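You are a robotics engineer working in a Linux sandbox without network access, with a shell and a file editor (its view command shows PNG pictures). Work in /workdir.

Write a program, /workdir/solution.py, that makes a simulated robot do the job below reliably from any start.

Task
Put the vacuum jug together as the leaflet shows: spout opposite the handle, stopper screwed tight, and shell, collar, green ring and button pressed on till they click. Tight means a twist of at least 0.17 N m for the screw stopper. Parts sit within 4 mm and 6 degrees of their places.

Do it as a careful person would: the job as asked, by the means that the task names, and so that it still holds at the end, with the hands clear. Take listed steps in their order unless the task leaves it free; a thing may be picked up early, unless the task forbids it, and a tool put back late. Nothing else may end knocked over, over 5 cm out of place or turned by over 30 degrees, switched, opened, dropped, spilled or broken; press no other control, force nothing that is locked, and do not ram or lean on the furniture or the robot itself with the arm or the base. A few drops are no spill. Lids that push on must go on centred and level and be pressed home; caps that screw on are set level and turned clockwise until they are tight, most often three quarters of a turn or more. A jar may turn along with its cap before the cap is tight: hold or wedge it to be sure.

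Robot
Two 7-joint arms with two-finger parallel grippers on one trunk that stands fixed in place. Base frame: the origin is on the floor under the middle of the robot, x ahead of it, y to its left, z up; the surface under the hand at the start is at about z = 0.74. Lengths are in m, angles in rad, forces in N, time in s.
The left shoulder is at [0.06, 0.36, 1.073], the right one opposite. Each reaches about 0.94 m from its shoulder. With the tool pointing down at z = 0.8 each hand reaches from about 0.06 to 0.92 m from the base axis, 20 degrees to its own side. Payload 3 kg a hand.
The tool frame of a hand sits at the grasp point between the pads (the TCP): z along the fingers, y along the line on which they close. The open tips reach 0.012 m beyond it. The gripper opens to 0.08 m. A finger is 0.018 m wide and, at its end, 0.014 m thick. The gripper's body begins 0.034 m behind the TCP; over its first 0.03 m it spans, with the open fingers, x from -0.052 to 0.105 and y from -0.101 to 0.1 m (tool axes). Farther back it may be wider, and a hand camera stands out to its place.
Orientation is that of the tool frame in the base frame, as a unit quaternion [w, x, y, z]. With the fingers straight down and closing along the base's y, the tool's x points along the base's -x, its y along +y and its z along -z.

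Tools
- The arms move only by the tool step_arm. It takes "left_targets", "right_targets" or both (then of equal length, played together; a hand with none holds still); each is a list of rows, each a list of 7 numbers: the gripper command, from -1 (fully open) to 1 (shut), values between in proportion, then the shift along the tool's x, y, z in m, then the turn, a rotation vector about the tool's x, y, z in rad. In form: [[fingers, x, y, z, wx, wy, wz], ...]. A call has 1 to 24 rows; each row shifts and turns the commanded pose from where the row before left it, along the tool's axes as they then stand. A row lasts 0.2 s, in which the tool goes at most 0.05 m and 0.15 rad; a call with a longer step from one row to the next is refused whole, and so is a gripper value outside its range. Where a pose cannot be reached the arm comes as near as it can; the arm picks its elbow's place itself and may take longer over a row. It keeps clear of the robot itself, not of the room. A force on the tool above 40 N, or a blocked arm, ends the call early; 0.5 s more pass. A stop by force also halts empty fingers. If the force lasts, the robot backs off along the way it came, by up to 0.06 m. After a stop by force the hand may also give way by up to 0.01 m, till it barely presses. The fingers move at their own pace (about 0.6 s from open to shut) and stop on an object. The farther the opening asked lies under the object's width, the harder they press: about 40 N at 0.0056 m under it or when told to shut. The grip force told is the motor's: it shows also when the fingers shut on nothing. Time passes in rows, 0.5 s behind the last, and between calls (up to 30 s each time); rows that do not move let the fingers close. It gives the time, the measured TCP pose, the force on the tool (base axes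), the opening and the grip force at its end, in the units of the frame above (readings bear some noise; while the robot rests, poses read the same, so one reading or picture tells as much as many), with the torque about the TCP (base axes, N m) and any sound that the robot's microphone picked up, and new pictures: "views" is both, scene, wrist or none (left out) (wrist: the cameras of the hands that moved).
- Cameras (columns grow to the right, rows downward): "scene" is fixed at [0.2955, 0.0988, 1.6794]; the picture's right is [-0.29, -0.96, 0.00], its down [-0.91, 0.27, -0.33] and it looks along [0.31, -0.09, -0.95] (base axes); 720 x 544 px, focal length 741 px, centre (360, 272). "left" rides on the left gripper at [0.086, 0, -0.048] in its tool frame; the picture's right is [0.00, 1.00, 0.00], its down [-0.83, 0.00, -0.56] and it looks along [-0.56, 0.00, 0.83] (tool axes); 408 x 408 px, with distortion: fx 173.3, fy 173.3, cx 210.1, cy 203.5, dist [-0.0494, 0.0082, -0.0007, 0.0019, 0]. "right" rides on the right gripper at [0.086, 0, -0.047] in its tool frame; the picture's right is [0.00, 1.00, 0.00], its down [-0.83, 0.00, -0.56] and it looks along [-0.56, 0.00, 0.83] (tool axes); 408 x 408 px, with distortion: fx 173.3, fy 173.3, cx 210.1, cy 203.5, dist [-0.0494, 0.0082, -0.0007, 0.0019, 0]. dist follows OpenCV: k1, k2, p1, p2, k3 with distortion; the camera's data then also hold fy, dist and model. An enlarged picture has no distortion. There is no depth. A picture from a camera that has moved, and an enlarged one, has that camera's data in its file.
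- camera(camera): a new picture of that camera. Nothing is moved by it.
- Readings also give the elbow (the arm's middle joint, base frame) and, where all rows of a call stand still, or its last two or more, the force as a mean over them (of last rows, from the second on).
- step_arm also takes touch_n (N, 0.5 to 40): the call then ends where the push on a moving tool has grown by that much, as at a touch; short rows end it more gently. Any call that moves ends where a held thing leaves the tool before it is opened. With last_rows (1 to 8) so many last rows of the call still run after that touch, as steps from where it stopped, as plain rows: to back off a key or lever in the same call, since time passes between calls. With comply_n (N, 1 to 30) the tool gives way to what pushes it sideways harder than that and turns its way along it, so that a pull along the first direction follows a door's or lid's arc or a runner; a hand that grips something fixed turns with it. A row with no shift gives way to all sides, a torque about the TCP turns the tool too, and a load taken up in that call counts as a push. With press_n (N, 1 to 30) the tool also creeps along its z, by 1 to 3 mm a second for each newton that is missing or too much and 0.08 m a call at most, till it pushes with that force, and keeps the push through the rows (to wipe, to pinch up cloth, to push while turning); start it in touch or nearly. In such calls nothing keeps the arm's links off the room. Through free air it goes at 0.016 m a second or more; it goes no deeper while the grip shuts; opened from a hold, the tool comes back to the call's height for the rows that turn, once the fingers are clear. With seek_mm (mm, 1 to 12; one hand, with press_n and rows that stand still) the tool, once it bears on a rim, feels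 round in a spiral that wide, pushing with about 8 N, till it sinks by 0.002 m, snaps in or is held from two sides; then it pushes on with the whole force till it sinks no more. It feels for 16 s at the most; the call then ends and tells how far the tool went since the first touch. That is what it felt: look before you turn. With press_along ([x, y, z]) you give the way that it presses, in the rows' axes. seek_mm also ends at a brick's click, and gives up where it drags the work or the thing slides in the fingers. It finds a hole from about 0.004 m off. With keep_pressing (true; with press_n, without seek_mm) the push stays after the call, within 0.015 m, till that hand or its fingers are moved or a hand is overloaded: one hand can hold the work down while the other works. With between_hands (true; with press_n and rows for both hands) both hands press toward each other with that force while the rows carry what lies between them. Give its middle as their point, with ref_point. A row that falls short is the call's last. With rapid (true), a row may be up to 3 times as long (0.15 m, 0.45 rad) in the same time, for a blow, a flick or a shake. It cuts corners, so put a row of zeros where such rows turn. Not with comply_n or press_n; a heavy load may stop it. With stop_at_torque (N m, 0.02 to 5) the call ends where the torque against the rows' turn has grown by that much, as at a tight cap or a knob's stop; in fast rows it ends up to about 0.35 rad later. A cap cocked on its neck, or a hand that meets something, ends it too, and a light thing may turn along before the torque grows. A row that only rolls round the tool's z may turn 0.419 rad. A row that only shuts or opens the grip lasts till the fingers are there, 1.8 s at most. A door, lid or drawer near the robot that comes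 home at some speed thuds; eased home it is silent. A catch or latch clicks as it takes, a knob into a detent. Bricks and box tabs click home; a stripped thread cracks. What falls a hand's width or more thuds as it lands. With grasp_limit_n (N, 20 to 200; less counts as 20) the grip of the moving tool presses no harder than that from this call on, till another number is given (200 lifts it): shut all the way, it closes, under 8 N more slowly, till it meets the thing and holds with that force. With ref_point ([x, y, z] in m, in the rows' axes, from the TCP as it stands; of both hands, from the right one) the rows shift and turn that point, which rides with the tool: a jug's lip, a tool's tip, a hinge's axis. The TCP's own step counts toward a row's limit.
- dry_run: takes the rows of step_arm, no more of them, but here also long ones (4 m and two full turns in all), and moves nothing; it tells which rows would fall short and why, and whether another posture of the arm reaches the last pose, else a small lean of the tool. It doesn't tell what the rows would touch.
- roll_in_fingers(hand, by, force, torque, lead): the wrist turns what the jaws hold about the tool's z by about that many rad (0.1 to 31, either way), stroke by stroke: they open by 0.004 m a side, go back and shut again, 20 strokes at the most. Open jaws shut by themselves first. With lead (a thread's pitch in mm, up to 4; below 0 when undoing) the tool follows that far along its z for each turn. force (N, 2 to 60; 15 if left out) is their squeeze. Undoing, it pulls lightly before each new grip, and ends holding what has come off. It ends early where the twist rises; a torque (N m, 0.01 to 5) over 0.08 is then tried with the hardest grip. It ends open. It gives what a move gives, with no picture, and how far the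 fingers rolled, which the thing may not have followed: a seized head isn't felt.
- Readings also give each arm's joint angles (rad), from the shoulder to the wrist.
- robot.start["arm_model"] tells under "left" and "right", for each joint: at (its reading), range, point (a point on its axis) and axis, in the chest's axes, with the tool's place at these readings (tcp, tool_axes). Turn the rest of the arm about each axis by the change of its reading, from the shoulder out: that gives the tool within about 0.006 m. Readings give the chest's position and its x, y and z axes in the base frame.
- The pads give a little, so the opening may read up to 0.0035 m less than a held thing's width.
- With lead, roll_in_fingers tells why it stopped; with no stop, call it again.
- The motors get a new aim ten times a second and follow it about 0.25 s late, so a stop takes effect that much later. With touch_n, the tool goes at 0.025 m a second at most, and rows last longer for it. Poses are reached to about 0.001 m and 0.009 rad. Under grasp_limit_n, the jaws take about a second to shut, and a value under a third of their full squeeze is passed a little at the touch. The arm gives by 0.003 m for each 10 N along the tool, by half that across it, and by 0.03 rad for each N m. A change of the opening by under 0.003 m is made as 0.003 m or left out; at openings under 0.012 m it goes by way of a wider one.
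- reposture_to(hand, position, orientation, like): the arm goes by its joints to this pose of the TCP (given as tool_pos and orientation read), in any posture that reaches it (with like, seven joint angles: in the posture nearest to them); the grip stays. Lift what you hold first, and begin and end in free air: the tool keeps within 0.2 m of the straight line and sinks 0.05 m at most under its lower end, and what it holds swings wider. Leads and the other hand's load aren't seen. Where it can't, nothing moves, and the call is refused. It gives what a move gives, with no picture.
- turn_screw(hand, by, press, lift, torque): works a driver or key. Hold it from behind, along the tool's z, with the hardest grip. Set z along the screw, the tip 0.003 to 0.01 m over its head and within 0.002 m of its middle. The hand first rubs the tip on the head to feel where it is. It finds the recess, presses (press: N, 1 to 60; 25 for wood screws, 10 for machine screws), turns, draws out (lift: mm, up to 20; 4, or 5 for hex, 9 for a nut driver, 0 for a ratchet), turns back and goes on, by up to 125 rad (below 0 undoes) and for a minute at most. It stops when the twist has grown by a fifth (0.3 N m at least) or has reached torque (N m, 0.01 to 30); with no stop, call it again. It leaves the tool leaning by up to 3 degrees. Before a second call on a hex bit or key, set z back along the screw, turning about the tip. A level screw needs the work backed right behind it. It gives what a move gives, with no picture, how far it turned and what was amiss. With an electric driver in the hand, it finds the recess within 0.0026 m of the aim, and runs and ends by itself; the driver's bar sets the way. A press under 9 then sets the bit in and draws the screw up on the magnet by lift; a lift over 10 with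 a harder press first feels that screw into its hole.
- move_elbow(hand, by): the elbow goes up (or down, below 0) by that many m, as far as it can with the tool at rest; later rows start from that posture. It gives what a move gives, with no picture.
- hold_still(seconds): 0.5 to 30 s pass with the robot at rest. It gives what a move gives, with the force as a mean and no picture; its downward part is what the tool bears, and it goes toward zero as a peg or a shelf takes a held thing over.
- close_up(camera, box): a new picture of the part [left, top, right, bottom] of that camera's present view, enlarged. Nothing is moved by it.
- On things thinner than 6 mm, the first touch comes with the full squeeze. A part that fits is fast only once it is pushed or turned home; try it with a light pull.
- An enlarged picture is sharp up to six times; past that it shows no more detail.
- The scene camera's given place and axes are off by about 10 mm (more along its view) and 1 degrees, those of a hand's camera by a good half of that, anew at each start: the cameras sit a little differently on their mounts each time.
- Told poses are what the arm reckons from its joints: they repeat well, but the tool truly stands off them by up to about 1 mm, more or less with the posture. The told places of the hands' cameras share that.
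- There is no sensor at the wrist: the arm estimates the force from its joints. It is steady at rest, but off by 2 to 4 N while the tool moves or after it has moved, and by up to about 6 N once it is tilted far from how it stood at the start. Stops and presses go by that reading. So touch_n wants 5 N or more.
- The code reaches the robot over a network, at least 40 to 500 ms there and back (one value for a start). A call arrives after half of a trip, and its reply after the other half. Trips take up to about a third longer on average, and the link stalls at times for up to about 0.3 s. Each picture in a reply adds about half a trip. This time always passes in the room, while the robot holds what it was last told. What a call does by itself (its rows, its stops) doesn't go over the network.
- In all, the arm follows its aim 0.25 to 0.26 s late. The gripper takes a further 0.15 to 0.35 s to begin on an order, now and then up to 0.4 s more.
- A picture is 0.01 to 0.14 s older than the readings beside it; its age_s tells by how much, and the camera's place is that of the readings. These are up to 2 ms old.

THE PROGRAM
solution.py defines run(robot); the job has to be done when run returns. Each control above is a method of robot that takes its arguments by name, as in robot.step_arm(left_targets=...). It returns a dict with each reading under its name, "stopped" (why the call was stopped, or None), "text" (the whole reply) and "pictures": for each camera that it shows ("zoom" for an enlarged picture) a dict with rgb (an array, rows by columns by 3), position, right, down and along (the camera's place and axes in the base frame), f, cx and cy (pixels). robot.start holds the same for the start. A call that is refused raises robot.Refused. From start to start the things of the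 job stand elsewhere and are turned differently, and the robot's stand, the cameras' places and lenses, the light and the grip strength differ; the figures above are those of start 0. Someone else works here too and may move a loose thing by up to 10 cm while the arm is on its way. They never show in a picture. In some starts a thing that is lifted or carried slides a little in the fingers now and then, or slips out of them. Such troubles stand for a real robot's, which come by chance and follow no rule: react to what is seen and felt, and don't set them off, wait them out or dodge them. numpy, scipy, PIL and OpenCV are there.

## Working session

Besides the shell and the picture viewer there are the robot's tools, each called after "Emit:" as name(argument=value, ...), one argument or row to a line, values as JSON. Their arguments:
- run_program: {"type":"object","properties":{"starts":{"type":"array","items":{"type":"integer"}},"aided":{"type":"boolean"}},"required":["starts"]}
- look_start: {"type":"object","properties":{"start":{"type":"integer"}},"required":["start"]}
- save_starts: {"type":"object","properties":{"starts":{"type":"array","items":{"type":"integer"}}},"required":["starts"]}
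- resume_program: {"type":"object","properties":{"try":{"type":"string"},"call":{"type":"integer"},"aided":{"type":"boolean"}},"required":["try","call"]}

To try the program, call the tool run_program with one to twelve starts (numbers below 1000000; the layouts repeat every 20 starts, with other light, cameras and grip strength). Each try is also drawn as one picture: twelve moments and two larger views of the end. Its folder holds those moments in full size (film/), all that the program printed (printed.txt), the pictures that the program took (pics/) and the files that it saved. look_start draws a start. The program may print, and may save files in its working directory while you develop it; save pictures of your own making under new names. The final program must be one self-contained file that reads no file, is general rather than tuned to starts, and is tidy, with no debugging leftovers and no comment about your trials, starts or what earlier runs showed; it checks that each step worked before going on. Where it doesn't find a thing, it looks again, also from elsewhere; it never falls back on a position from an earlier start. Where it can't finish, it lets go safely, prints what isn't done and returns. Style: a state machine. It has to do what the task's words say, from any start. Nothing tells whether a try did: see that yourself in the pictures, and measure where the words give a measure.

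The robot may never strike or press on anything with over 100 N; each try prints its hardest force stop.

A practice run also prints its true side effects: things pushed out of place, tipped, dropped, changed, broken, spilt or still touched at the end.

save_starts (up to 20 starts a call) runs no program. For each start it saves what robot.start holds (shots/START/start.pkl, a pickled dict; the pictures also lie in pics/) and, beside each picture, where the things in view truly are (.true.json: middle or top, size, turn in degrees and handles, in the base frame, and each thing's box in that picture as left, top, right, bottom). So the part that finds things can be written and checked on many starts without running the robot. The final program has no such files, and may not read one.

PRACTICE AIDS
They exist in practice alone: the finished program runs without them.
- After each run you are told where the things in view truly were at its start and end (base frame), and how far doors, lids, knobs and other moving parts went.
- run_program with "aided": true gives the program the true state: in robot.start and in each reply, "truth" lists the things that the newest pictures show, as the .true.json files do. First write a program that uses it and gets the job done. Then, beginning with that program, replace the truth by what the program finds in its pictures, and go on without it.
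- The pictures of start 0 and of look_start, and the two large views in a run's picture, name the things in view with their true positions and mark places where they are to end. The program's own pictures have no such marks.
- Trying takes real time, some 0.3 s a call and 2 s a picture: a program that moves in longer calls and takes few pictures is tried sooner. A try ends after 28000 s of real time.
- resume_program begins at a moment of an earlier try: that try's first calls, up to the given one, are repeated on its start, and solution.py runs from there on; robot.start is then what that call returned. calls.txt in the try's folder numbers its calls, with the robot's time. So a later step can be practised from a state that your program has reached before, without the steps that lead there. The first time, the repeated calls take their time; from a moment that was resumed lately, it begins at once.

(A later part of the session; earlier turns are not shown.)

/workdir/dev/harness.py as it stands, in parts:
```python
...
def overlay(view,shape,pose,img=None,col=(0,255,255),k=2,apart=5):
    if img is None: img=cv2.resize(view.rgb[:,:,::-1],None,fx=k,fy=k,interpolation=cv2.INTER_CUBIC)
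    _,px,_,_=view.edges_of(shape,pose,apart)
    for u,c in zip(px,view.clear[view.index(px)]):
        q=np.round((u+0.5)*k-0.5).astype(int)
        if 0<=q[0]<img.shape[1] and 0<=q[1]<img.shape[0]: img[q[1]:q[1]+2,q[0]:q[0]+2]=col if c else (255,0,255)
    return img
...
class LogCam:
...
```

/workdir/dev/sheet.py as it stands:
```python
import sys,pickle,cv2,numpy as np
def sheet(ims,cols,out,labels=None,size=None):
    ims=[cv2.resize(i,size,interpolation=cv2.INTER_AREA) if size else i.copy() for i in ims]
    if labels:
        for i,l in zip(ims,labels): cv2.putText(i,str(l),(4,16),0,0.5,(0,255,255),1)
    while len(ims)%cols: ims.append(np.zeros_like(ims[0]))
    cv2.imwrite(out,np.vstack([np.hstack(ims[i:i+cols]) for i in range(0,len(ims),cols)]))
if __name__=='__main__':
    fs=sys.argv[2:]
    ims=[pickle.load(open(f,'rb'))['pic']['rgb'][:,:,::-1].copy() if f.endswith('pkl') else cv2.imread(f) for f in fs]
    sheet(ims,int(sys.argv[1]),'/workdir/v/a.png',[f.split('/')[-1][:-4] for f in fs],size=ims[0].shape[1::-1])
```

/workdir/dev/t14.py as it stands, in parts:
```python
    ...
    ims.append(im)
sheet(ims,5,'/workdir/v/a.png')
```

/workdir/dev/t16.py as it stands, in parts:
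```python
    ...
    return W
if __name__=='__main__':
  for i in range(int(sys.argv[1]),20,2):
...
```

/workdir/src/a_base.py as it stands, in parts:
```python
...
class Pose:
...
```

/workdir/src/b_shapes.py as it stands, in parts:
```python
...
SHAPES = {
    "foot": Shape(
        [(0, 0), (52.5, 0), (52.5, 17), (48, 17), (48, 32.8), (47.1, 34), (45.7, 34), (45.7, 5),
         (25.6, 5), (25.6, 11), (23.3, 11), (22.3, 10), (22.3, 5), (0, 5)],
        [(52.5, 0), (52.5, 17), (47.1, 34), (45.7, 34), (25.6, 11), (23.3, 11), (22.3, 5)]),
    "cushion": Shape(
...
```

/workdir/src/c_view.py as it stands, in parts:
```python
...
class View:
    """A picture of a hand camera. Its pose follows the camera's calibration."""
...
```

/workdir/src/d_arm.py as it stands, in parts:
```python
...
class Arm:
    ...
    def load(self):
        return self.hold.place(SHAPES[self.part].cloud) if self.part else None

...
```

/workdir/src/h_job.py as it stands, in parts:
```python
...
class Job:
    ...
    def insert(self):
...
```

```bash
cd /workdir && cat runs/026_start40/log.txt | head -220; ls runs/026_start40
```

```text
survey c0 t0
calibrate c18 t32
   cal [-3.1  3.9  8.1] [14.6  4.2 12.1] [625.3  15.2 740. ] 9 of 9 q 0.81 0.69 0.77 0.83 0.72 0.61 0.70 0.80 0.81 v16
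   cal [ 3.  -4.2 12.1] [-2.9 -1.9  5. ] [627.1  16.2 740. ] 9 of 9 q 0.88 0.68 0.85 0.89 0.80 0.69 0.74 0.86 0.92 v25
locate c56 t109
    foot[627  16] seal[466  47] ring[ 473 -193] butt[617 -76] cush[532 -84] shel[551 208] line[714 221] coll[ 571 -168] stop[376  86] bask[677 -77]
choose c56 t109
pick c56 t109 basket right [ 0.4  -0.07] gap 26 lean 0.00
   measure basket (array([-0.6,  0.1, -0.3]), 'z', np.float64(-0.3), 'tilt 0.000') q 0.96 0.96 0.69 0.96 0.71 v27
   descend 34.8 short 0.1 F2.5
   hold [-0.   0.2 -0.3] [ -7.4 -10.3   0. ] w6.9 q 0.79 v28
carry c67 t159
set_aside c67 t159 basket right [ 0.4  -0.07] gap 30 lean 0.02
   hold [-0.  0. -0.] [ 0.  -1.7  0. ] w6.9 q 0.74 v29
      # 71 touch
      # 72 touch
   descend 15.3 short 3.4 F2.0
choose c74 t172
pick c74 t172 button right [ 0.52 -0.33] gap 11 lean 0.00
   measure button (array([ 0.8, -0.3, -0.5]), 'z', np.float64(-0.5), 'tilt 0.000') q 0.92 0.93 0.82 0.93 0.86 v31
   descend 34.8 short -0.3 F1.5
   hold [ 0.  -0.  -0.9] [-3.6 -9.  -0. ] w26.7 q 0.53 v32
carry c83 t188
set_aside c83 t188 button right [ 0.52 -0.33] gap 19 lean 0.01
   hold [ 0.  -0.  -0.1] [ 1.3 -2.8  0. ] w26.7 q 0.56 v33
      # 87 touch
      # 88 touch
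   descend 14.9 short 3.3 F2.1
choose c90 t202
pick c90 t202 cushion right fits gap 10 lean 0.00
   measure cushion (array([ 0.1,  0.2, -0.1]), 'z', np.float64(-0.1), 'tilt 0.000') q 0.86 0.86 0.78 0.86 0.82 v35
   descend 34.8 short 0.5 F0.0
   hold [-0.   0.  -0.7] [0. 0. 0.] w40.7 q 0.31 v36
carry c99 t217
aim c99 t217 cushion right fits gap 29 lean 0.01
   measure foot (array([-2. , -1.2, -0.6]), 'z', np.float64(-0.6), 'tilt 0.000') q 0.83 0.83 0.72 0.83 0.69 v38
insert c103 t224
   hold [-0.  0. -0.] [0. 0. 0.] w40.7 q 0.42 v39
   hold [-0.  0.  0.] [0. 0. 0.] w40.7 q 0.40 v40
   hold [-0.  0. -0.] [0. 0. 0.] w40.7 q 0.44 v41
   hold [-0.  0.  0.] [-0.  0.  0.] w40.7 q 0.40 v42
   lined [0.2 0.4 0.5] [ 1.6 -2.5]
      # 112 touch
      # 113 touch
   descend 11.5 short 6.0 F1.3
      # 114 ['the right tool went since the first touch: [0.0032, 0.0, 0.0]']
   descend 2.3 short 2.2 F13.0
release c115 t255
inspect c117 t259
   measure cushion (array([ 3.8,  0.8, -3.2]), 'z', np.float64(4.8), 'tilt 0.002') q 0.86 0.86 0.85 0.86 0.91 v44
choose c121 t263
pick c121 t263 liner left fits gap 30 lean 0.00
   measure liner (array([ 1.1,  1. , -0.2]), 'z', np.float64(-0.2), 'tilt 0.000') q 0.85 0.85 0.67 0.85 0.79 v46
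   descend 34.9 short -0.4 F-0.6
   hold [-0.   0.5  0.1] [ 0.  0. -0.] w43.3 q 0.79 v47
carry c131 t284
aim c131 t284 liner left fits gap 30 lean 0.00
   measure foot (array([ 5.1,  1.9, -0.2]), 'z', np.float64(-0.2), 'tilt 0.000') q 0.82 0.82 0.75 0.81 0.73 v49
insert c135 t291
   hold [ 0. -0. -0.] [ 0.  0. -0.] w43.3 q 0.86 v50
   hold [ 0. -0. -0.] [ 0.  0. -0.] w43.3 q 0.85 v51
   hold [ 0. -0.  0.] [ 0.  0. -0.] w43.3 q 0.86 v52
   hold [ 0. -0.  0.] [ 0.  0. -0.] w43.3 q 0.86 v53
   hold [ 0.  0. -0.] [ 0.  0. -0.] w43.3 q 0.86 v54
   lined [-0.2 -0.1  0.7] [-1.7 -0.4]
   descend 18.7 short 1.9 F6.2
release c147 t306
inspect c149 t310
   measure liner (array([-1.7,  0.8, -3.3]), 'z', np.float64(20.7), 'tilt 0.010') q 0.89 0.89 0.75 0.82 0.91 v56
choose c153 t314
pick c153 t314 shell left [0.52 0.21] gap 16 lean 0.77
   measure shell (array([ 1.6,  1.8, -0. ]), 'z', np.float64(52.5), 'tilt 1.571') q 0.63 0.63 0.62 0.63 0.64 v58
   descend 34.8 short -0.2 F-1.5
   hold [-0.4  0.4  1.2] [  -9.5 -681.    -0.8] w50.8 q 0.62 v59
carry c162 t333
set_aside c162 t333 shell left [0.52 0.21] gap 30 lean 0.09
   hold [-0.1  0.1  0.3] [  1.8 -13.5  -0.1] w50.8 q 0.66 0.73 0.94 v61
      # 167 touch
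      # 168 touch
   descend 15.1 short 2.5 F-0.9
choose c170 t349
pick c170 t349 shell left fits gap 30 lean 0.00
   measure shell (array([-1.6,  1. , -0.1]), 'z', np.float64(-0.1), 'tilt 0.000') q 0.97 0.97 0.87 0.97 0.85 v63
   descend 35.1 short -1.0 F-1.6
   hold [0.  0.4 0.1] [ 3.1  0.6 -0. ] w51.4 q 0.80 0.88 0.92 v65
carry c180 t365
aim c180 t365 shell left fits gap 30 lean 0.01
   measure liner (array([-0.3, -0.2, -0.8]), 'z', np.float64(20.2), 'tilt 0.000') q 0.85 0.85 v66
sleeve c183 t375
   hold [ 0.1  0.1 -0.1] [ 1.5 11.4 -0. ] w51.4 q 0.71 0.80 0.92 v68
   descend 130.0 short 0.1 F-2.8
   hold [0.  0.  0.1] [ 0.1  0.1 -0. ] w51.4 q 0.92 0.95 0.95 v70
insert c191 t387
   hold [-0.  0.  0.] [-0.1 -0.2  0. ] w51.4 q 0.96 0.84 0.84 v72
   hold [-0.  0. -0.] [ 0.  -0.1 -0. ] w51.4 q 0.92 0.89 0.90 v74
   hold [-0. -0.  0.] [ 0. -0. -0.] w51.4 q 0.93 0.92 0.92 v76
   hold [ 0.  0. -0.] [-0.   0.1  0. ] w51.4 q 0.98 0.86 0.86 v78
   hold [-0.  0. -0.] [-0.1 -0.1  0. ] w51.4 q 0.95 0.89 0.88 v80
   lined [ 0.6 -0.3  0.6] [-2.7  0.2]
      # 207 touch
      # 208 touch
   descend 23.6 short 19.6 F-1.6
      # 209 ['the left tool went since the first touch: [0.0011, 0.0024, -0.0162]', 'stopped in row 2 (left hand): it sank and bears again, or is held from two sides; the commanded pose is now the measured one']
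   descend 3.2 short 3.0 F5.4
press c210 t415
      # 217 ['heard: snap']
   push 8 dz -1.1 True F10.6
release c218 t423
inspect c220 t426
   measure shell (array([ 1.7,  0.8, -2.7]), 'z', np.float64(16.3), 'tilt 0.005') q 0.77 0.77 0.82 0.77 0.89 v82
   yaw shell -90.0 d0.0 q 0.29 0.27 v83
choose c225 t431
pick c225 t431 seal left fits gap 10 lean nan
   measure seal (array([1. , 0.8, 0.1]), 'z', np.float64(0.1), 'tilt 0.000') q 0.97 0.97 0.86 0.97 0.89 v85
   descend 34.7 short 0.4 F0.3
!! pick: the fingers have missed the seal
recover c233 t448
survey c236 t453
locate c254 t486
    foot[632  18] cush[632  18] line[632  18] shel[632  18] seal[467  46] ring[ 474 -193] butt[ 522 -328] coll[ 572 -169] stop[377  86] bask[403 -68]
choose c254 t486
pick c254 t486 seal left fits gap 10 lean nan
   measure seal (array([ 0.5,  1. , -0.3]), 'z', np.float64(-0.3), 'tilt 0.000') q 0.97 0.97 0.89 0.97 0.89 v95
   descend 35.3 short 0.1 F0.4
!! pick: the fingers have missed the seal
recover c263 t519
survey c266 t523
locate c283 t554
    foot[632  18] cush[632  18] line[632  18] shel[632  18] seal[466  47] ring[ 472 -192] butt[ 521 -327] coll[ 571 -168] stop[376  86] bask[402 -68]
choose c283 t554
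pick c283 t554 seal left fits gap 10 lean nan
   measure seal (array([ 1.6,  0.6, -0. ]), 'z', np.float64(-0.0), 'tilt 0.000') q 0.97 0.97 0.87 0.97 0.90 v105
   descend 35.4 short 0.1 F0.4
   hold [-0.  -0.   1.8] [-0.  0.  0.] w41.8 q 0.22 v106
carry c294 t587
aim c294 t587 seal left fits gap 30 lean 0.00
      # 295 ['heard: thud']
!! aim: the seal has left the fingers
recover c295 t593
survey c298 t598
locate c315 t627
    foot[632  18] cush[632  18] line[632  18] shel[632  18] seal[470  34] ring[ 473 -193] butt[ 522 -328] coll[ 571 -168] stop[376  86] bask[402 -68]
choose c315 t627
pick c315 t627 seal left fits gap 12 lean 0.00
   measure seal (array([1.9, 1.7, 0.1]), 'z', np.float64(0.1), 'tilt 0.000') q 0.64 0.68 0.48 0.69 0.37 v116
   descend 34.6 short 0.7 F-0.9
!! pick: the fingers have missed the seal
recover c323 t656
survey c326 t661
locate c343 t690
    foot[632  18] cush[632  18] line[632  18] shel[632  18] seal[471  35] ring[ 474 -193] butt[ 523 -328] coll[ 572 -168] stop[377  86] bask[403 -68]
choose c343 t690
pick c343 t690 seal left fits gap 12 lean 0.00
   measure seal (array([ 1.1,  1.6, -0. ]), 'z', np.float64(-0.0), 'tilt 0.000') q 0.81 0.76 0.48 0.68 0.36 v126
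   descend 34.7 short -0.0 F-0.4
!! pick: the seal has left the fingers
recover c352 t721
survey c355 t725
locate c372 t754
    foot[632  18] cush[632  18] line[632  18] shel[632  18] seal[469  36] ring[ 472 -192] butt[ 522 -327] coll[ 571 -168] stop[376  86] bask[402 -67]
choose c372 t754
pick c372 t754 seal left fits gap 11 lean 0.00
   measure seal (array([ 2.5,  1.4, -0. ]), 'z', np.float64(-0.0), 'tilt 0.000') q 0.75 0.76 0.41 0.64 0.36 v136
   descend 35.0 short -0.3 F0.5
!! pick: the fingers have missed the seal
recover c380 t783
survey c383 t787
locate c400 t816
    foot[632  18] cush[632  18] line[632  18] shel[632  18] seal[470  36] ring[ 473 -193] butt[ 522 -328] coll[ 571 -168] stop[376  86] bask[402 -68]
choose c400 t816
pick c400 t816 seal left fits gap 12 lean 0.00
   measure seal (array([1.4, 1.5, 0.2]), 'z', np.float64(0.2), 'tilt 0.000') q 0.60 0.67 0.50 0.70 0.38 v146
   descend 34.4 short -0.0 F0.7
!! pick: the fingers have missed the seal
recover c408 t846
survey c411 t850
locate c428 t879
    foot[632  18] cush[632  18] line[632  18] shel[632  18] seal[470  37] ring[ 474 -193] butt[ 523 -328] coll[ 572 -168] stop[377  86] bask[404 -68]
choose c428 t879
pick c428 t879 seal left fits gap 11 lean 0.00
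   measure seal (array([0.8, 1.4, 0.5]), 'z', np.float64(0.5), 'tilt 0.000') q 0.67 0.60 0.49 0.69 0.38 v156
   descend 34.6 short 0.9 F-0.3
!! pick: the fingers have missed the seal
recover c436 t909
survey c439 t914
locate c456 t943
    foot[632  18] cush[632  18] line[632  18] shel[632  18] seal[470  38] ring[ 472 -192] butt[ 521 -327] coll[ 571 -168] stop[376  86] bask[402 -68]
choose c456 t943
pick c456 t943 seal left fits gap 12 lean 0.00
   measure seal (array([1.8, 0.6, 0. ]), 'z', np.float64(0.0), 'tilt 0.000') q 0.59 0.67 0.40 0.67 0.36 v166
   descend 35.3 short -0.2 F-0.8
!! pick: the fingers have missed the seal
recover c464 t975
survey c467 t979
locate c484 t1008
    foot[632  18] cush[632  18] line[632  18] shel[632  18] seal[470  38] ring[ 473 -193] butt[ 522 -328] coll[ 571 -168] stop[376  86] bask[402 -68]
choose c484 t1008
pick c484 t1008 seal left fits gap 12 lean 0.00
   measure seal (array([ 1.1,  0.7, -0.1]), 'z', np.float64(-0.1), 'tilt 0.000') q 0.66 0.69 0.42 0.68 0.35 v176
   descend 34.9 short 0.2 F-0.3
!! pick: the fingers have missed the seal
recover c492 t1038
survey c495 t1042
locate c512 t1071
    foot[632  18] cush[632  18] line[632  18] shel[632  18] seal[470  38] ring[ 473 -193] butt[ 522 -328] coll[ 572 -168] stop[377  86] bask[403 -68]
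choose c512 t1071
pick c512 t1071 seal left fits gap 12 lean 0.00
   measure seal (array([0.6, 1.4, 0.5]), 'z', np.float64(0.5), 'tilt 0.000') q 0.83 0.79 0.46 0.65 0.36 v186
   descend 35.4 short 0.2 F0.7
!! pick: the seal has left the fingers
recover c521 t1104
survey c524 t1108
locate c541 t1137
    foot[632  18] cush[632  18] line[632  18] shel[632  18] seal[469  40] ring[ 473 -193] butt[ 522 -328] coll[ 571 -169] stop[376  86] bask[402 -68]
choose c541 t1137
pick c541 t1137 seal left fits gap 12 lean 0.00
   measure seal None q 0.58 0.62 0.45 0.63 0.35 v196
!! pick: the seal is no longer where it was
recover c546 t1162
survey c549 t1167
calls.txt
film
film.png
log.txt
pics
printed.txt
solution.py
state_056.pkl
state_074.pkl
state_090.pkl
state_099.pkl
state_121.pkl
state_131.pkl
state_153.pkl
state_170.pkl
state_180.pkl
state_225.pkl
state_254.pkl
state_283.pkl
state_294.pkl
state_315.pkl
state_343.pkl
state_372.pkl
state_400.pkl
state_428.pkl
state_456.pkl
state_484.pkl
state_512.pkl
state_541.pkl
state_566.pkl
state_594.pkl
state_623.pkl
views.pkl
```

```bash
cd /workdir && sed -n 225,236p runs/026_start40/calls.txt | cut -c1-600; grep -n -i "seal\|grip(" dev/exp1.py | head -30; head -150 runs/026_start41/log.txt
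```

```text
225 431.6 s close_up
226 437.9 s step_arm
227 439.2 s step_arm
228 439.5 s close_up
229 442.3 s step_arm
230 442.6 s close_up
231 444.2 s step_arm
232 446.3 s step_arm
233 448.2 s step_arm
234 449.6 s step_arm
235 451.0 s step_arm
236 452.9 s step_arm
5:NAMES={'jug foot':'foot','liner cushion':'cushion','mirrored flask liner':'liner','neck seal':'seal','tea leaf basket':'basket','steel jug shell':'shell','spout collar':'collar','screw stopper':'stopper','marker ring':'ring','pouring button':'button'}
6:GZ=dict(cushion=.019,liner=.157,shell=.1675,seal=.0195,collar=.036,basket=.084,stopper=.034,ring=.0145,button=.0225)
7:GW=dict(cushion=.0432,liner=.044,shell=.052,seal=.0492,collar=.06,basket=.008,stopper=.0512,ring=.047,button=.028)
8:SEAT=dict(foot=0,cushion=5,liner=21,shell=16,seal=179,collar=171,basket=143,stopper=200,ring=236,button=235)
9:ENTRY=dict(cushion=6,liner=13,shell=16,seal=6,collar=22,basket=75,stopper=25,ring=8,button=9)
10:ONTO=dict(cushion='foot',liner='foot',shell='liner',seal='liner',collar='shell',basket='collar',stopper='collar',ring='stopper',button='stopper')
118:        arm.grip(0.043 if name=='seal' else 0,grasp_limit_n=force)
161:        arm.grip(0,grasp_limit_n=200);s.held=('shell',arm.pose.inverse()@S);print('   w',arm.opening,arm.force)
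173:        arm.grip(0.07);s.held=None;s.parts['shell']=upright(spot,y);arm.play([[arm.fingers,0,0,-.02,0,0,0]]*2);arm.move(arm.pose.raised(0.04));s.r.camera(camera=arm.side);s.tru('shell')
218:        arm.grip(min(GW[name]+gap,0.08));s.held=None
survey c0 t0
calibrate c18 t32
   cal [-2.7 -5.2 -2. ] [  1.6   1.1 -10. ] [324.2 -54.6 740. ] 9 of 9 q 0.90 0.73 0.88 0.89 0.82 0.72 0.75 0.90 0.96 v16
   cal [ 0.  -4.2 -2.4] [-5.6  3.6  2. ] [323.8 -55.9 740. ] 9 of 9 q 0.90 0.79 0.89 0.90 0.86 0.74 0.77 0.89 0.97 v25
locate c56 t109
    foot[324 -56] seal[574 -80] ring[450  12] butt[ 568 -283] cush[528  82] shel[377 182] line[598 239] coll[479 -82] stop[ 303 -266] bask[ 416 -197]
choose c56 t109
pick c56 t109 collar right [ 0.4  -0.39] gap 17 lean 0.00
   measure collar (array([ 0.9,  1.2, -0.6]), 'z', np.float64(-0.6), 'tilt 0.000') q 0.69 0.70 0.69 0.62 0.81 v27
   yaw collar -144.9 d-0.9 q 0.81 v28
   descend 34.9 short -0.4 F2.2
   hold [-0.   0.3  0.2] [ 0.3  1.1 -7.1] w59.5 q 0.80 0.52 v29
carry c68 t161
set_aside c68 t161 collar right [ 0.4  -0.39] gap 30 lean 0.00
   hold [-0. -0. -0.] [0.6 0.3 2.4] w59.5 q 0.73 0.39 v30
      # 73 touch
   descend 14.5 short 2.2 F3.1
choose c75 t173
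pick c75 t173 ring right [ 0.52 -0.19] gap 16 lean 0.00
   measure ring (array([1.2, 1.8, 0.1]), 'z', np.float64(0.1), 'tilt 0.000') q 0.97 0.97 0.80 0.97 0.84 v32
   descend 35.8 short -0.2 F2.0
   hold [ 0.   0.3 -0. ] [ 0.7 -3.1 -0. ] w45.3 q 0.88 v33
carry c84 t189
set_aside c84 t189 ring right [ 0.52 -0.19] gap 26 lean 0.01
   hold [0. 0. 0.] [-0.8  0.2 -0. ] w45.3 q 0.87 v34
      # 88 touch
      # 89 touch
   descend 14.7 short 2.8 F2.7
choose c91 t203
pick c91 t203 button left [ 0.48 -0.29] gap 7 lean 0.25
   measure button (array([ 0.6, -0. , -0.8]), 'z', np.float64(-0.8), 'tilt 0.000') q 0.89 0.89 0.79 0.88 0.77 v36
   descend 35.0 short -0.1 F2.4
   hold [ 0.  -0.4  0.3] [-5.9  1.8  0. ] w26.0 q 0.49 v37
carry c103 t229
set_aside c103 t229 button left [ 0.48 -0.29] gap 7 lean 0.25
   hold [ 0.   0.3 -0.1] [-2.2 -4.4  0. ] w25.7 q 0.49 v38
   descend 14.9 short 1.7 F5.1
choose c110 t241
pick c110 t241 cushion left fits gap 21 lean nan
   measure cushion (array([ 1.2,  0.6, -0.5]), 'z', np.float64(-0.5), 'tilt 0.000') q 0.98 0.98 0.83 0.98 0.84 v40
   descend 34.6 short 0.2 F0.6
   hold [-0.  0. -0.] [-0. -0. -0.] w40.9 q 0.42 v41
carry c119 t256
aim c119 t256 cushion left fits gap 30 lean 0.00
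   measure foot (array([-0.1,  0.3, -0.8]), 'z', np.float64(-0.8), 'tilt 0.000') q 0.88 0.88 0.74 0.88 0.70 v43
insert c123 t264
   hold [-0.   0.   0.1] [-0. -0. -0.] w40.6 q 0.47 v44
   hold [-0.  0.  0.] [-0. -0. -0.] w40.6 q 0.46 v45
   hold [-0.  0. -0.] [ 0. -0. -0.] w40.6 q 0.47 v46
   lined [-0.1  0.1 -0.2] [-0.1 -0.8]
      # 130 touch
      # 131 touch
   descend 10.8 short 1.5 F2.1
release c131 t275
inspect c133 t278
   measure cushion (array([-0.6, -0.2, -3.7]), 'z', np.float64(4.3), 'tilt 0.002') q 0.86 0.86 0.84 0.86 0.90 v48
choose c137 t282
pick c137 t282 liner left fits gap 30 lean 0.00
   measure liner (array([ 0.5,  0.9, -0.4]), 'z', np.float64(-0.4), 'tilt 0.000') q 0.93 0.93 0.88 0.93 0.94 v50
   descend 35.3 short 0.1 F0.2
   hold [-0.  -0.1 -0.1] [ 0. -0.  0.] w42.5 q 0.94 v51
carry c146 t297
aim c146 t297 liner left fits gap 30 lean 0.01
   measure foot (array([-0.1, -0.1, -0.5]), 'z', np.float64(-0.5), 'tilt 0.000') q 0.85 0.85 0.82 0.85 0.83 v53
insert c150 t304
   hold [-0. -0. -0.] [ 0. -0.  0.] w42.5 q 0.86 v54
   hold [-0. -0.  0.] [ 0. -0.  0.] w42.5 q 0.86 v55
   hold [-0.  0. -0.] [ 0. -0.  0.] w42.5 q 0.85 v56
   hold [-0. -0. -0.] [ 0. -0.  0.] w42.5 q 0.86 v57
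   hold [-0.  0. -0.] [ 0. -0.  0.] w42.5 q 0.86 v58
   lined [ 0.4  0.  -0.2] [-1.7 -1.3]
      # 162 touch
   descend 17.8 short 1.8 F-0.7
release c162 t320
inspect c164 t323
   measure liner (array([ 0.5, -0.6, -3.6]), 'z', np.float64(20.4), 'tilt 0.001') q 0.90 0.90 0.86 0.90 0.93 v60
choose c168 t327
pick c168 t327 shell left [0.4  0.15] gap 29 lean 0.77
   measure shell (array([-0.1,  1.2, -0. ]), 'z', np.float64(52.5), 'tilt 1.571') q 0.67 0.68 0.67 0.67 0.67 v62
   descend 34.5 short 0.7 F-0.3
      # 176 ['stopped in row 11 (left hand): the held thing left the tool; the commanded pose is now the measured one']
!! pick: the shell has left the fingers
recover c176 t343
survey c179 t348
locate c196 t377
    foot[324 -56] cush[324 -56] line[324 -56] seal[574 -80] ring[ 522 -188] butt[ 483 -287] shel[393 192] coll[ 403 -388] stop[ 304 -266] bask[ 416 -198]
choose c196 t377
pick c196 t377 shell left [0.4  0.15] gap 29 lean 0.77
   measure shell (array([-0.1,  1.6,  0. ]), 'z', np.float64(52.5), 'tilt 1.571') q 0.63 0.63 0.64 0.63 0.67 v72
   descend 35.2 short -0.1 F1.7
      # 205 ['stopped in row 14 (left hand): the held thing left the tool; the commanded pose is now the measured one']
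!! pick: the shell has left the fingers
recover c205 t418
survey c208 t423
locate c225 t452
    foot[324 -56] cush[324 -56] line[324 -56] seal[574 -80] ring[ 521 -188] butt[ 482 -287] shel[431 186] coll[ 402 -388] stop[ 303 -266] bask[ 416 -197]
choose c225 t452
pick c225 t452 shell left [0.42 0.15] gap 30 lean 0.77
   measure shell (array([0.2, 0.8, 0. ]), 'z', np.float64(52.5), 'tilt 1.571') q 0.65 0.66 0.63 0.67 0.64 v82
   descend 34.8 short -0.4 F1.8
   hold [ 0.6 -0.   0.7] [ -28.5 -474.   -18.7] w50.8 q 0.69 v83
carry c235 t492
set_aside c235 t492 shell left [0.42 0.15] gap 30 lean 0.30
   hold [-0.2  0.1  0.4] [ -1.  -11.4 -10.4] w50.8 q 0.76 v84
      # 239 touch
      # 240 touch
   descend 14.6 short 2.8 F-0.8
choose c242 t506
pick c242 t506 shell left fits gap 30 lean 0.00
   measure shell (array([0.1, 0.3, 0.4]), 'z', np.float64(0.4), 'tilt 0.000') q 0.98 0.98 0.81 0.98 0.91 v86
   descend 35.7 short -0.0 F0.0
   hold [-0.  -0.1 -0.4] [ 0.8 -2.3  0. ] w51.8 q 0.94 0.96 0.96 v88
carry c252 t523
aim c252 t523 shell left fits gap 30 lean 0.00
   measure liner (array([ 0.9, -1.2, -0.7]), 'z', np.float64(20.3), 'tilt 0.000') q 0.79 0.79 v89
sleeve c255 t533
   hold [-0. -0.  1.] [ 4.  -7.4  0. ] w51.2 q 0.81 0.90 0.94 v91
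   descend 130.0 short -0.1 F-0.9
   hold [ 0. -0. -0.] [-0.2  0.1 -0. ] w51.2 q 0.93 0.89 0.89 v93
insert c263 t545
   hold [-0. -0. -0.] [-0.1 -0.  -0. ] w51.2 q 0.94 0.94 0.94 v95
   hold [-0. -0.  0.] [-0. -0. -0.] w51.2 q 0.93 0.93 0.93 v97
   hold [ 0. -0. -0.] [0. 0. 0.] w51.2 q 0.93 0.93 0.93 v99
   hold [-0.  0.  0.] [-0. -0. -0.] w51.2 q 0.93 0.94 0.94 v101
   lined [ 0.2  0.2 -0.2] [ 0.7 -0.8]
      # 277 touch
   descend 22.8 short 3.1 F1.5
press c277 t562
      # 285 ['heard: snap']
   push 9 dz -1.8 True F1.5
release c286 t571
inspect c288 t575
   measure shell (array([ 0.4, -0.6, -3.1]), 'z', np.float64(15.9), 'tilt 0.002') q 0.84 0.84 0.86 0.84 0.91 v103
   yaw shell -60.0 d0.0 q 0.34 0.29 v104
choose c293 t579
pick c293 t579 seal right fits gap 30 lean 0.00
   measure seal None q 0.98 0.97 0.40 0.97 0.01 v106
!! pick: the seal is no longer where it was
recover c298 t593
survey c301 t598
locate c318 t627
    foot[324 -56] cush[324 -56] line[324 -56] shel[324 -56] seal[607  13] ring[ 522 -188] butt[ 483 -287] coll[ 403 -388] stop[ 303 -266] bask[ 416 -197]
choose c318 t627
pick c318 t627 seal left fits gap 19 lean 0.00
   measure seal (array([1.2, 0.4, 0.2]), 'z', np.float64(0.2), 'tilt 0.000') q 0.99 0.99 0.90 0.98 0.92 v116
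   descend 34.6 short 0.3 F2.0
!! pick: the fingers have missed the seal
recover c325 t651
survey c328 t656
locate c345 t685
```

View /workdir/runs/026_start40/film.png

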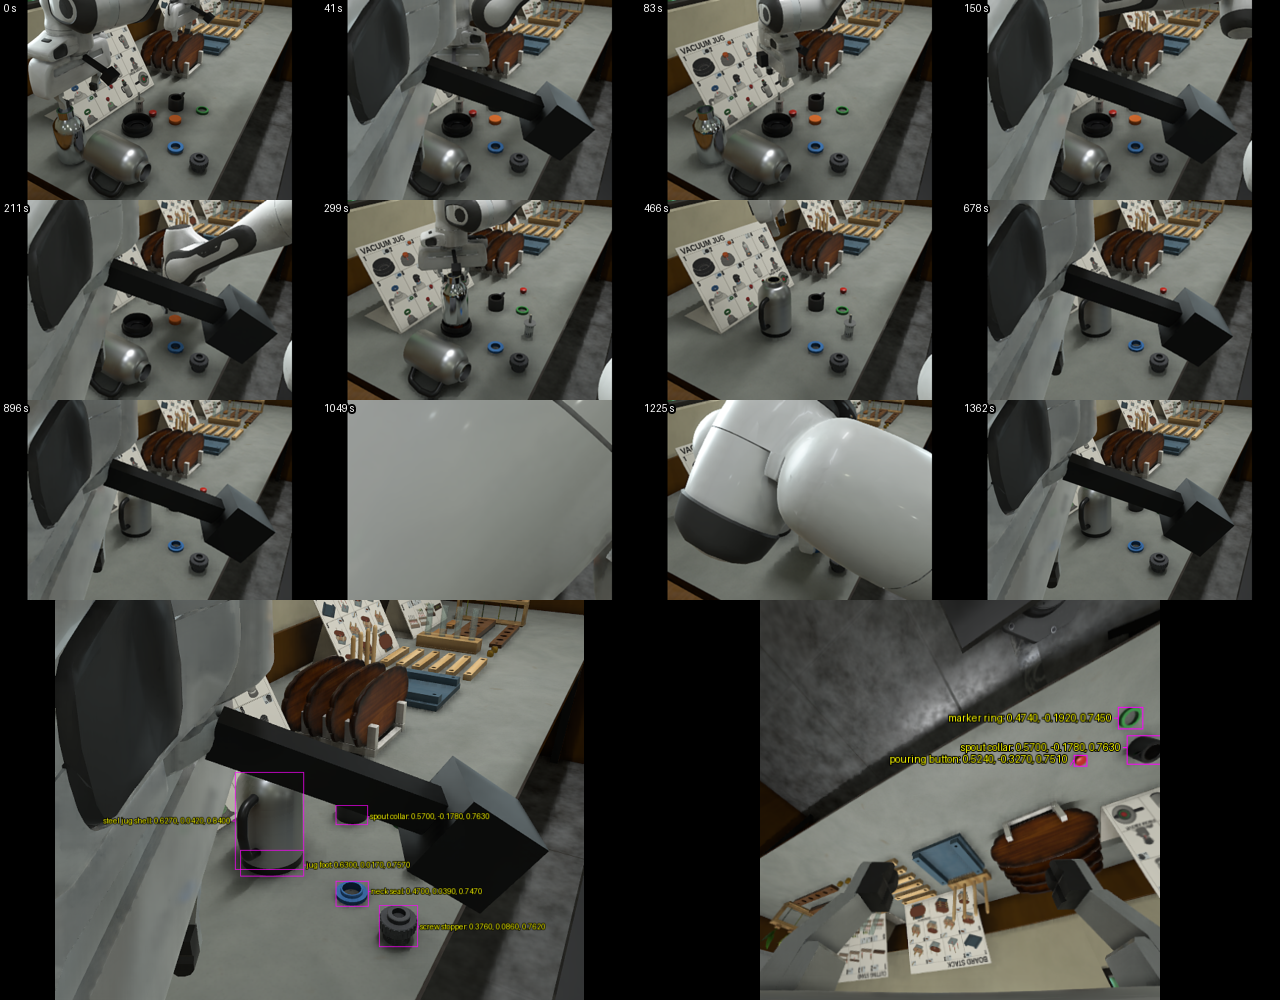

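```bash
cd /workdir && cat dev/harness.py | head -90; sed -n 108,128p dev/exp1.py; grep -l "seal" runs/0*/printed.txt | tail -8
```

```text
import sys,glob,pickle,json,os,time,re
import numpy as np,cv2
np.set_printoptions(suppress=True,precision=3,linewidth=170)
def source(upto='z'):
    return '\n'.join(open(f).read().rstrip('\n')+'\n' for f in sorted(glob.glob('/workdir/src/[a-z]_*.py')) if os.path.basename(f)[0]<=upto)
exec(compile(source(),'solution.py','exec'))
from sheet import sheet
NAMES={'jug foot':'foot','liner cushion':'cushion','mirrored flask liner':'liner','neck seal':'seal','tea leaf basket':'basket','steel jug shell':'shell','spout collar':'collar','screw stopper':'stopper','marker ring':'ring','pouring button':'button'}
LONG={v:k for k,v in NAMES.items()}
class Cam:
    def __init__(s,m=np.zeros(6),hand='left'):
        s.fix=Pose(m[:3],turn(m[3:6]))
        s.mount=Pose([0.0856,0,-0.0483] if hand=='left' else [0.0853,0,-0.0463],np.array([[0,-0.8272,-0.5619],[1,0,0],[0,-0.5619,0.8272]]))
def true_pose(name,t):
    a=np.radians(t['yaw']);c=np.array(t['centre'])
    if name=='shell' and t['tilt']>45:
        ax=heading(a-np.pi/2);h=-heading(a)*np.cos(0.49)-UP*np.sin(0.49);mid=c-0.0245*h;mid[2]=0.7925
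        return Pose(mid-0.084*ax,np.column_stack([-h,np.cross(ax,-h),ax]))
    c=c+heading(a)*{'shell':0.0245,'collar':-0.01}.get(name,0);c[2]=t['foot_top_z'][0]
    return upright(c,a)
def overlay(view,shape,pose,img=None,col=(0,255,255),k=2,apart=5):
    if img is None: img=cv2.resize(view.rgb[:,:,::-1],None,fx=k,fy=k,interpolation=cv2.INTER_CUBIC)
    _,px,_,_=view.edges_of(shape,pose,apart)
    for u,c in zip(px,view.clear[view.index(px)]):
        q=np.round((u+0.5)*k-0.5).astype(int)
        if 0<=q[0]<img.shape[1] and 0<=q[1]<img.shape[0]: img[q[1]:q[1]+2,q[0]:q[0]+2]=col if c else (255,0,255)
    return img
def box_cloud(pose,size,sp=0.012):
    ax=[np.linspace(-s/2,s/2,int(s/sp)+2) for s in size];g=np.stack(np.meshgrid(*ax,indexing='ij'),-1).reshape(-1,3)
    return pose.place(g[(np.abs(g)>np.array(size)/2-1e-6).any(1)&(g[:,2]>-size[2]/2+1e-6)])
def true_fixtures(things):
    out=[]
    for t in things:
        if t['name']=='jug leaflet':
            a=np.radians(t['yaw']);w=heading(a);b=heading(a+np.pi/2);c=np.array(t['centre']);c[2]=0.74;f=c-0.097*b
            out.append(np.array([f+u*w+v*(0.134*b+0.265*UP) for u in np.linspace(-.21,.21,36) for v in np.linspace(0,1,25)]))
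        elif 'board' in t['name']:
            c=np.array(t['centre']);c[2]=0.825
            out.append(box_cloud(upright(c),(0.09,0.32,0.17),0.015))
    return np.vstack(out) if out else np.zeros((0,3))
def true_things(start):
    T={}
    for f in glob.glob(f'/workdir/shots/{start%20}/pics/*.true.json'):
        for t in json.load(open(f))['things']: T[t['name'] if t['name'] in NAMES else t['name']+str(t['centre'])]=t
    return list(T.values())
class FakeRobot:
    def __init__(s,i): s.start=pickle.load(open(f'/workdir/shots/{i}/start.pkl','rb'))
class LogCam:
    def __init__(s,e): s.fix=Pose(*e['fix']);s.mount=Pose(*e['mount'])
def logview(e,cam=None): return View(e['pic'],cam or LogCam(e),e['opening'])
def loadlog(run): return pickle.load(open(glob.glob(f'/workdir/runs/{run}*/log.pkl')[0],'rb'))
SETS=[20,21,23,25,27,29,32,33,34,39]
def loadsurvey(n):
    S=pickle.load(open(f'/workdir/runs/010_start{n}/survey.pkl','rb'));cams={h:Cam(hand=h) for h in('left','right')}
    th=true_things(n);th+= [t for t in (S['truth'].values() if isinstance(S['truth'],dict) else S['truth'])]
    return [View(p,cams[h],0.08) for h,p in S['views']],{NAMES[t['name']]:true_pose(NAMES[t['name']],t) for t in th if t['name'] in NAMES},th
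def cheat_calibrate(V,P):
    for cam in {v.camera for v in V}:
        for reach in (0.02,0.005):
            obs=[]
            for v in V:
                if v.camera is not cam: continue
                for n in ('foot','cushion','seal','collar','stopper'):
                    if not v.clear[v.index(v.project(P[n].p))]: continue
                    p,q=fit([v],SHAPES[n],home_in([v],SHAPES[n],P[n],[reach,reach,0]),doubt(.003,0))
                    if q>0.3: obs.append((v,P[n].place(SHAPES[n].middle),v.project(p.place(SHAPES[n].middle))))
            x=least_squares(lambda x:np.r_[x/0.02,np.concatenate([v.project(X,v.told@Pose(x[:3],turn(x[3:])))-u for v,X,u in obs])*3],np.zeros(6),loss='soft_l1',x_scale=MM).x
            cam.fix=Pose(x[:3],turn(x[3:]))
        s.travel(arm,Pose(P.p+(sh.height+0.035)*UP,R))
        v2=s.look(arm,name,P,0.004,'top2');rods=name=='collar';sh=FINE[name]
        P2,q=fit([v1,v2],sh,home_in([v1,v2],sh,P,[.001,.001,.002]),doubt(.001,.001,0,0.03*rods),rods=rods)
        print('   both',mm(P2.p-P.p),'z',mm(P2.p[2]-.74),'q %.2f'%q);P=P2
        if fit([v2],sh,P,doubt(.0003,.0003))[1]<0.35:
            assert s.r.n<420
            s.r.camera(camera=arm.side);s.parts[name]=true_pose(name,[t for k,t in s.r.truth.items() if NAMES.get(k)==name][0]);y=s.parts[name].yaw
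            return s.pick(arm,name,[y,y+np.pi] if name=='collar' else yaws,force)
        goal=Pose([P.p[0],P.p[1],TABLE_Z+GZ[name]],R)
        arm.move(goal.raised(0.004),step=0.015);s.settle(arm,goal,0.0005,2)
        arm.grip(0.043 if name=='seal' else 0,grasp_limit_n=force)
        assert arm.opening>0.004
        s.held=(name,arm.pose.inverse()@P);s.inhand(arm,P);print('   held',mm(s.held[1].p))
        arm.move(arm.pose.raised(0.04),step=0.02);s.inhand(arm)
    def inhand(s,arm,P=None):
        name,h=s.held;sh=FINE[name];v=s.look(arm,name,arm.pose@h,0.003,'hand');P=P or arm.pose@h;rods=name=='collar';T=arm.pose
        st=home_in([v],sh,P,[0,.002,.003],T.R)
        H,q=fit([v],sh,st,[.00005,.001,.001,.01,.02,.03*rods],Pose(P.place(sh.middle),T.R),rods=rods)
        print('   inhand',mm((H.place(sh.middle)-P.place(sh.middle))@T.R),'tilt',mm(turn_of(H.R@P.R.T)@T.R),'q %.2f'%q,'w %.4f'%arm.opening,'F',arm.force)
        if name in('liner','shell','cushion'): H=Pose(P.p+H.place(sh.middle)-P.place(sh.middle),P.R)
        s.held=(name,T.inverse()@H);return v
runs/003_start12/printed.txt
runs/013_start5/printed.txt
runs/015_start5/printed.txt
runs/018_start1/printed.txt
runs/018_start5/printed.txt
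runs/026_start40/printed.txt
runs/026_start41/printed.txt
```

```bash
cd /workdir && cat > dev/lv.py <<'E'
# usage: lv.py RUN idx...   shows logged views with model overlays
import sys;sys.path.insert(0,'/workdir/dev')
from harness import *
def views(run): return pickle.load(open(glob.glob(f'/workdir/runs/{run}*/views.pkl')[0],'rb'))
def getview(e):
    p=dict(e['pic']);p['rgb']=cv2.imdecode(p['rgb'],1);return View(p,LogCam(e),e['opening'])
def draw(e,size=500,over=True):
    v=getview(e);k=size/v.rgb.shape[0];img=cv2.resize(v.rgb[:,:,::-1],None,fx=k,fy=k,interpolation=cv2.INTER_CUBIC)
    if over and 'name' in e: overlay(v,SHAPES[e['name']],Pose(*e['pose']),img,k=k,apart=12)
    return img
if __name__=='__main__':
    V=views(sys.argv[1]);ims=[]
    for a in sys.argv[2:]:
        i=int(a.rstrip('n'));im=draw(V[i],420,not a.endswith('n'));cv2.putText(im,'v%d c%d'%(i,V[i]['call']),(4,16),0,.55,(0,255,0),1);ims.append(im)
    n=min(4,len(ims))
    while len(ims)%n: ims.append(0*ims[0])
    cv2.imwrite('/workdir/v/a.png',np.vstack([np.hstack(ims[i:i+n]) for i in range(0,len(ims),n)]))
E
python3 dev/lv.py 026_start40 84 85 105 106 115 116 82 83; grep -A12 "pick seal\|^seal" runs/018_start1/printed.txt | head -40;  grep -A8 "seal" runs/015_start5/printed.txt | head -40
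```

```text
pick seal right yaw 3.14 gap 0.010 call 150
   travel err [ 3.42 -1.1   0.39] None
   top seal [ 0.72 -0.64 -0.66] q 0.96 h 0.129
   both [-0.01 -0.03  0.14] z 0.14 q 0.84
   inhand [-0.01 -1.3   0.28] tilt [-4.08 -0.54 -0.  ] q 0.28 w 0.0421 F [ 0.3 -1.6 -0.5]
   held [ 0.03 -1.38 19.35]
   inhand [-0.   -0.11  0.41] tilt [-0.03  0.32 -0.  ] q 0.25 w 0.0421 F [ 0.5 -0.8 -0.2]
   top liner [ 2.02 -0.09 -0.21] q 0.69 h 0.109
   hover liner [ 0.02 -0.01 -0.2 ] z 20.8 q 0.67 yaw 1.05
   inhand [-0.   -0.22  0.12] tilt [ 4.56 -0.34  0.  ] q 0.23 w 0.0421 F [-0.4 -1.2 -0.5]
   creep 6.8:0.0 5.5:0.7 4.2:1.5 2.2:0.7 1.7:1.2 -0.1:1.6 -1.6:2.5 -2.1:5.2 xy [0.01 0.56] F [-0.4 -0.6  5.2] w 0.0425
   top seal [-0.48 -0.32 -0.46] q 0.91 h 0.109
   T seal [  0.21   0.9  179.  ] yaw 45.0 tilt 0 [0.919, 0.933]
   top seal [-0.64 -2.02 -0.02] q 0.30 h 0.084
     # 208 step_arm None ['stops so far: 1, the hardest at 40 N']
   hover seal [-0.52  0.95 -1.82] z 177.18 q 0.37 yaw -3.81
   inhand [-0.02 -1.92  1.86] tilt [ 2.57 -5.64 -8.69] q 0.17 w 0.0099 F [-1.5 -0.9  1. ]
     # 211 step_arm None ['stops so far: 1, the hardest at 40 N']
     # 212 step_arm None ['stops so far: 1, the hardest at 40 N']
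     # 213 step_arm None ['stops so far: 1, the hardest at 40 N']
     # 214 step_arm None ['stops so far: 1, the hardest at 40 N']
     # 215 step_arm None ['stops so far: 1, the hardest at 40 N']
     # 216 step_arm None ['stops so far: 1, the hardest at 40 N']
     # 217 step_arm None ['stops so far: 1, the hardest at 40 N']
```

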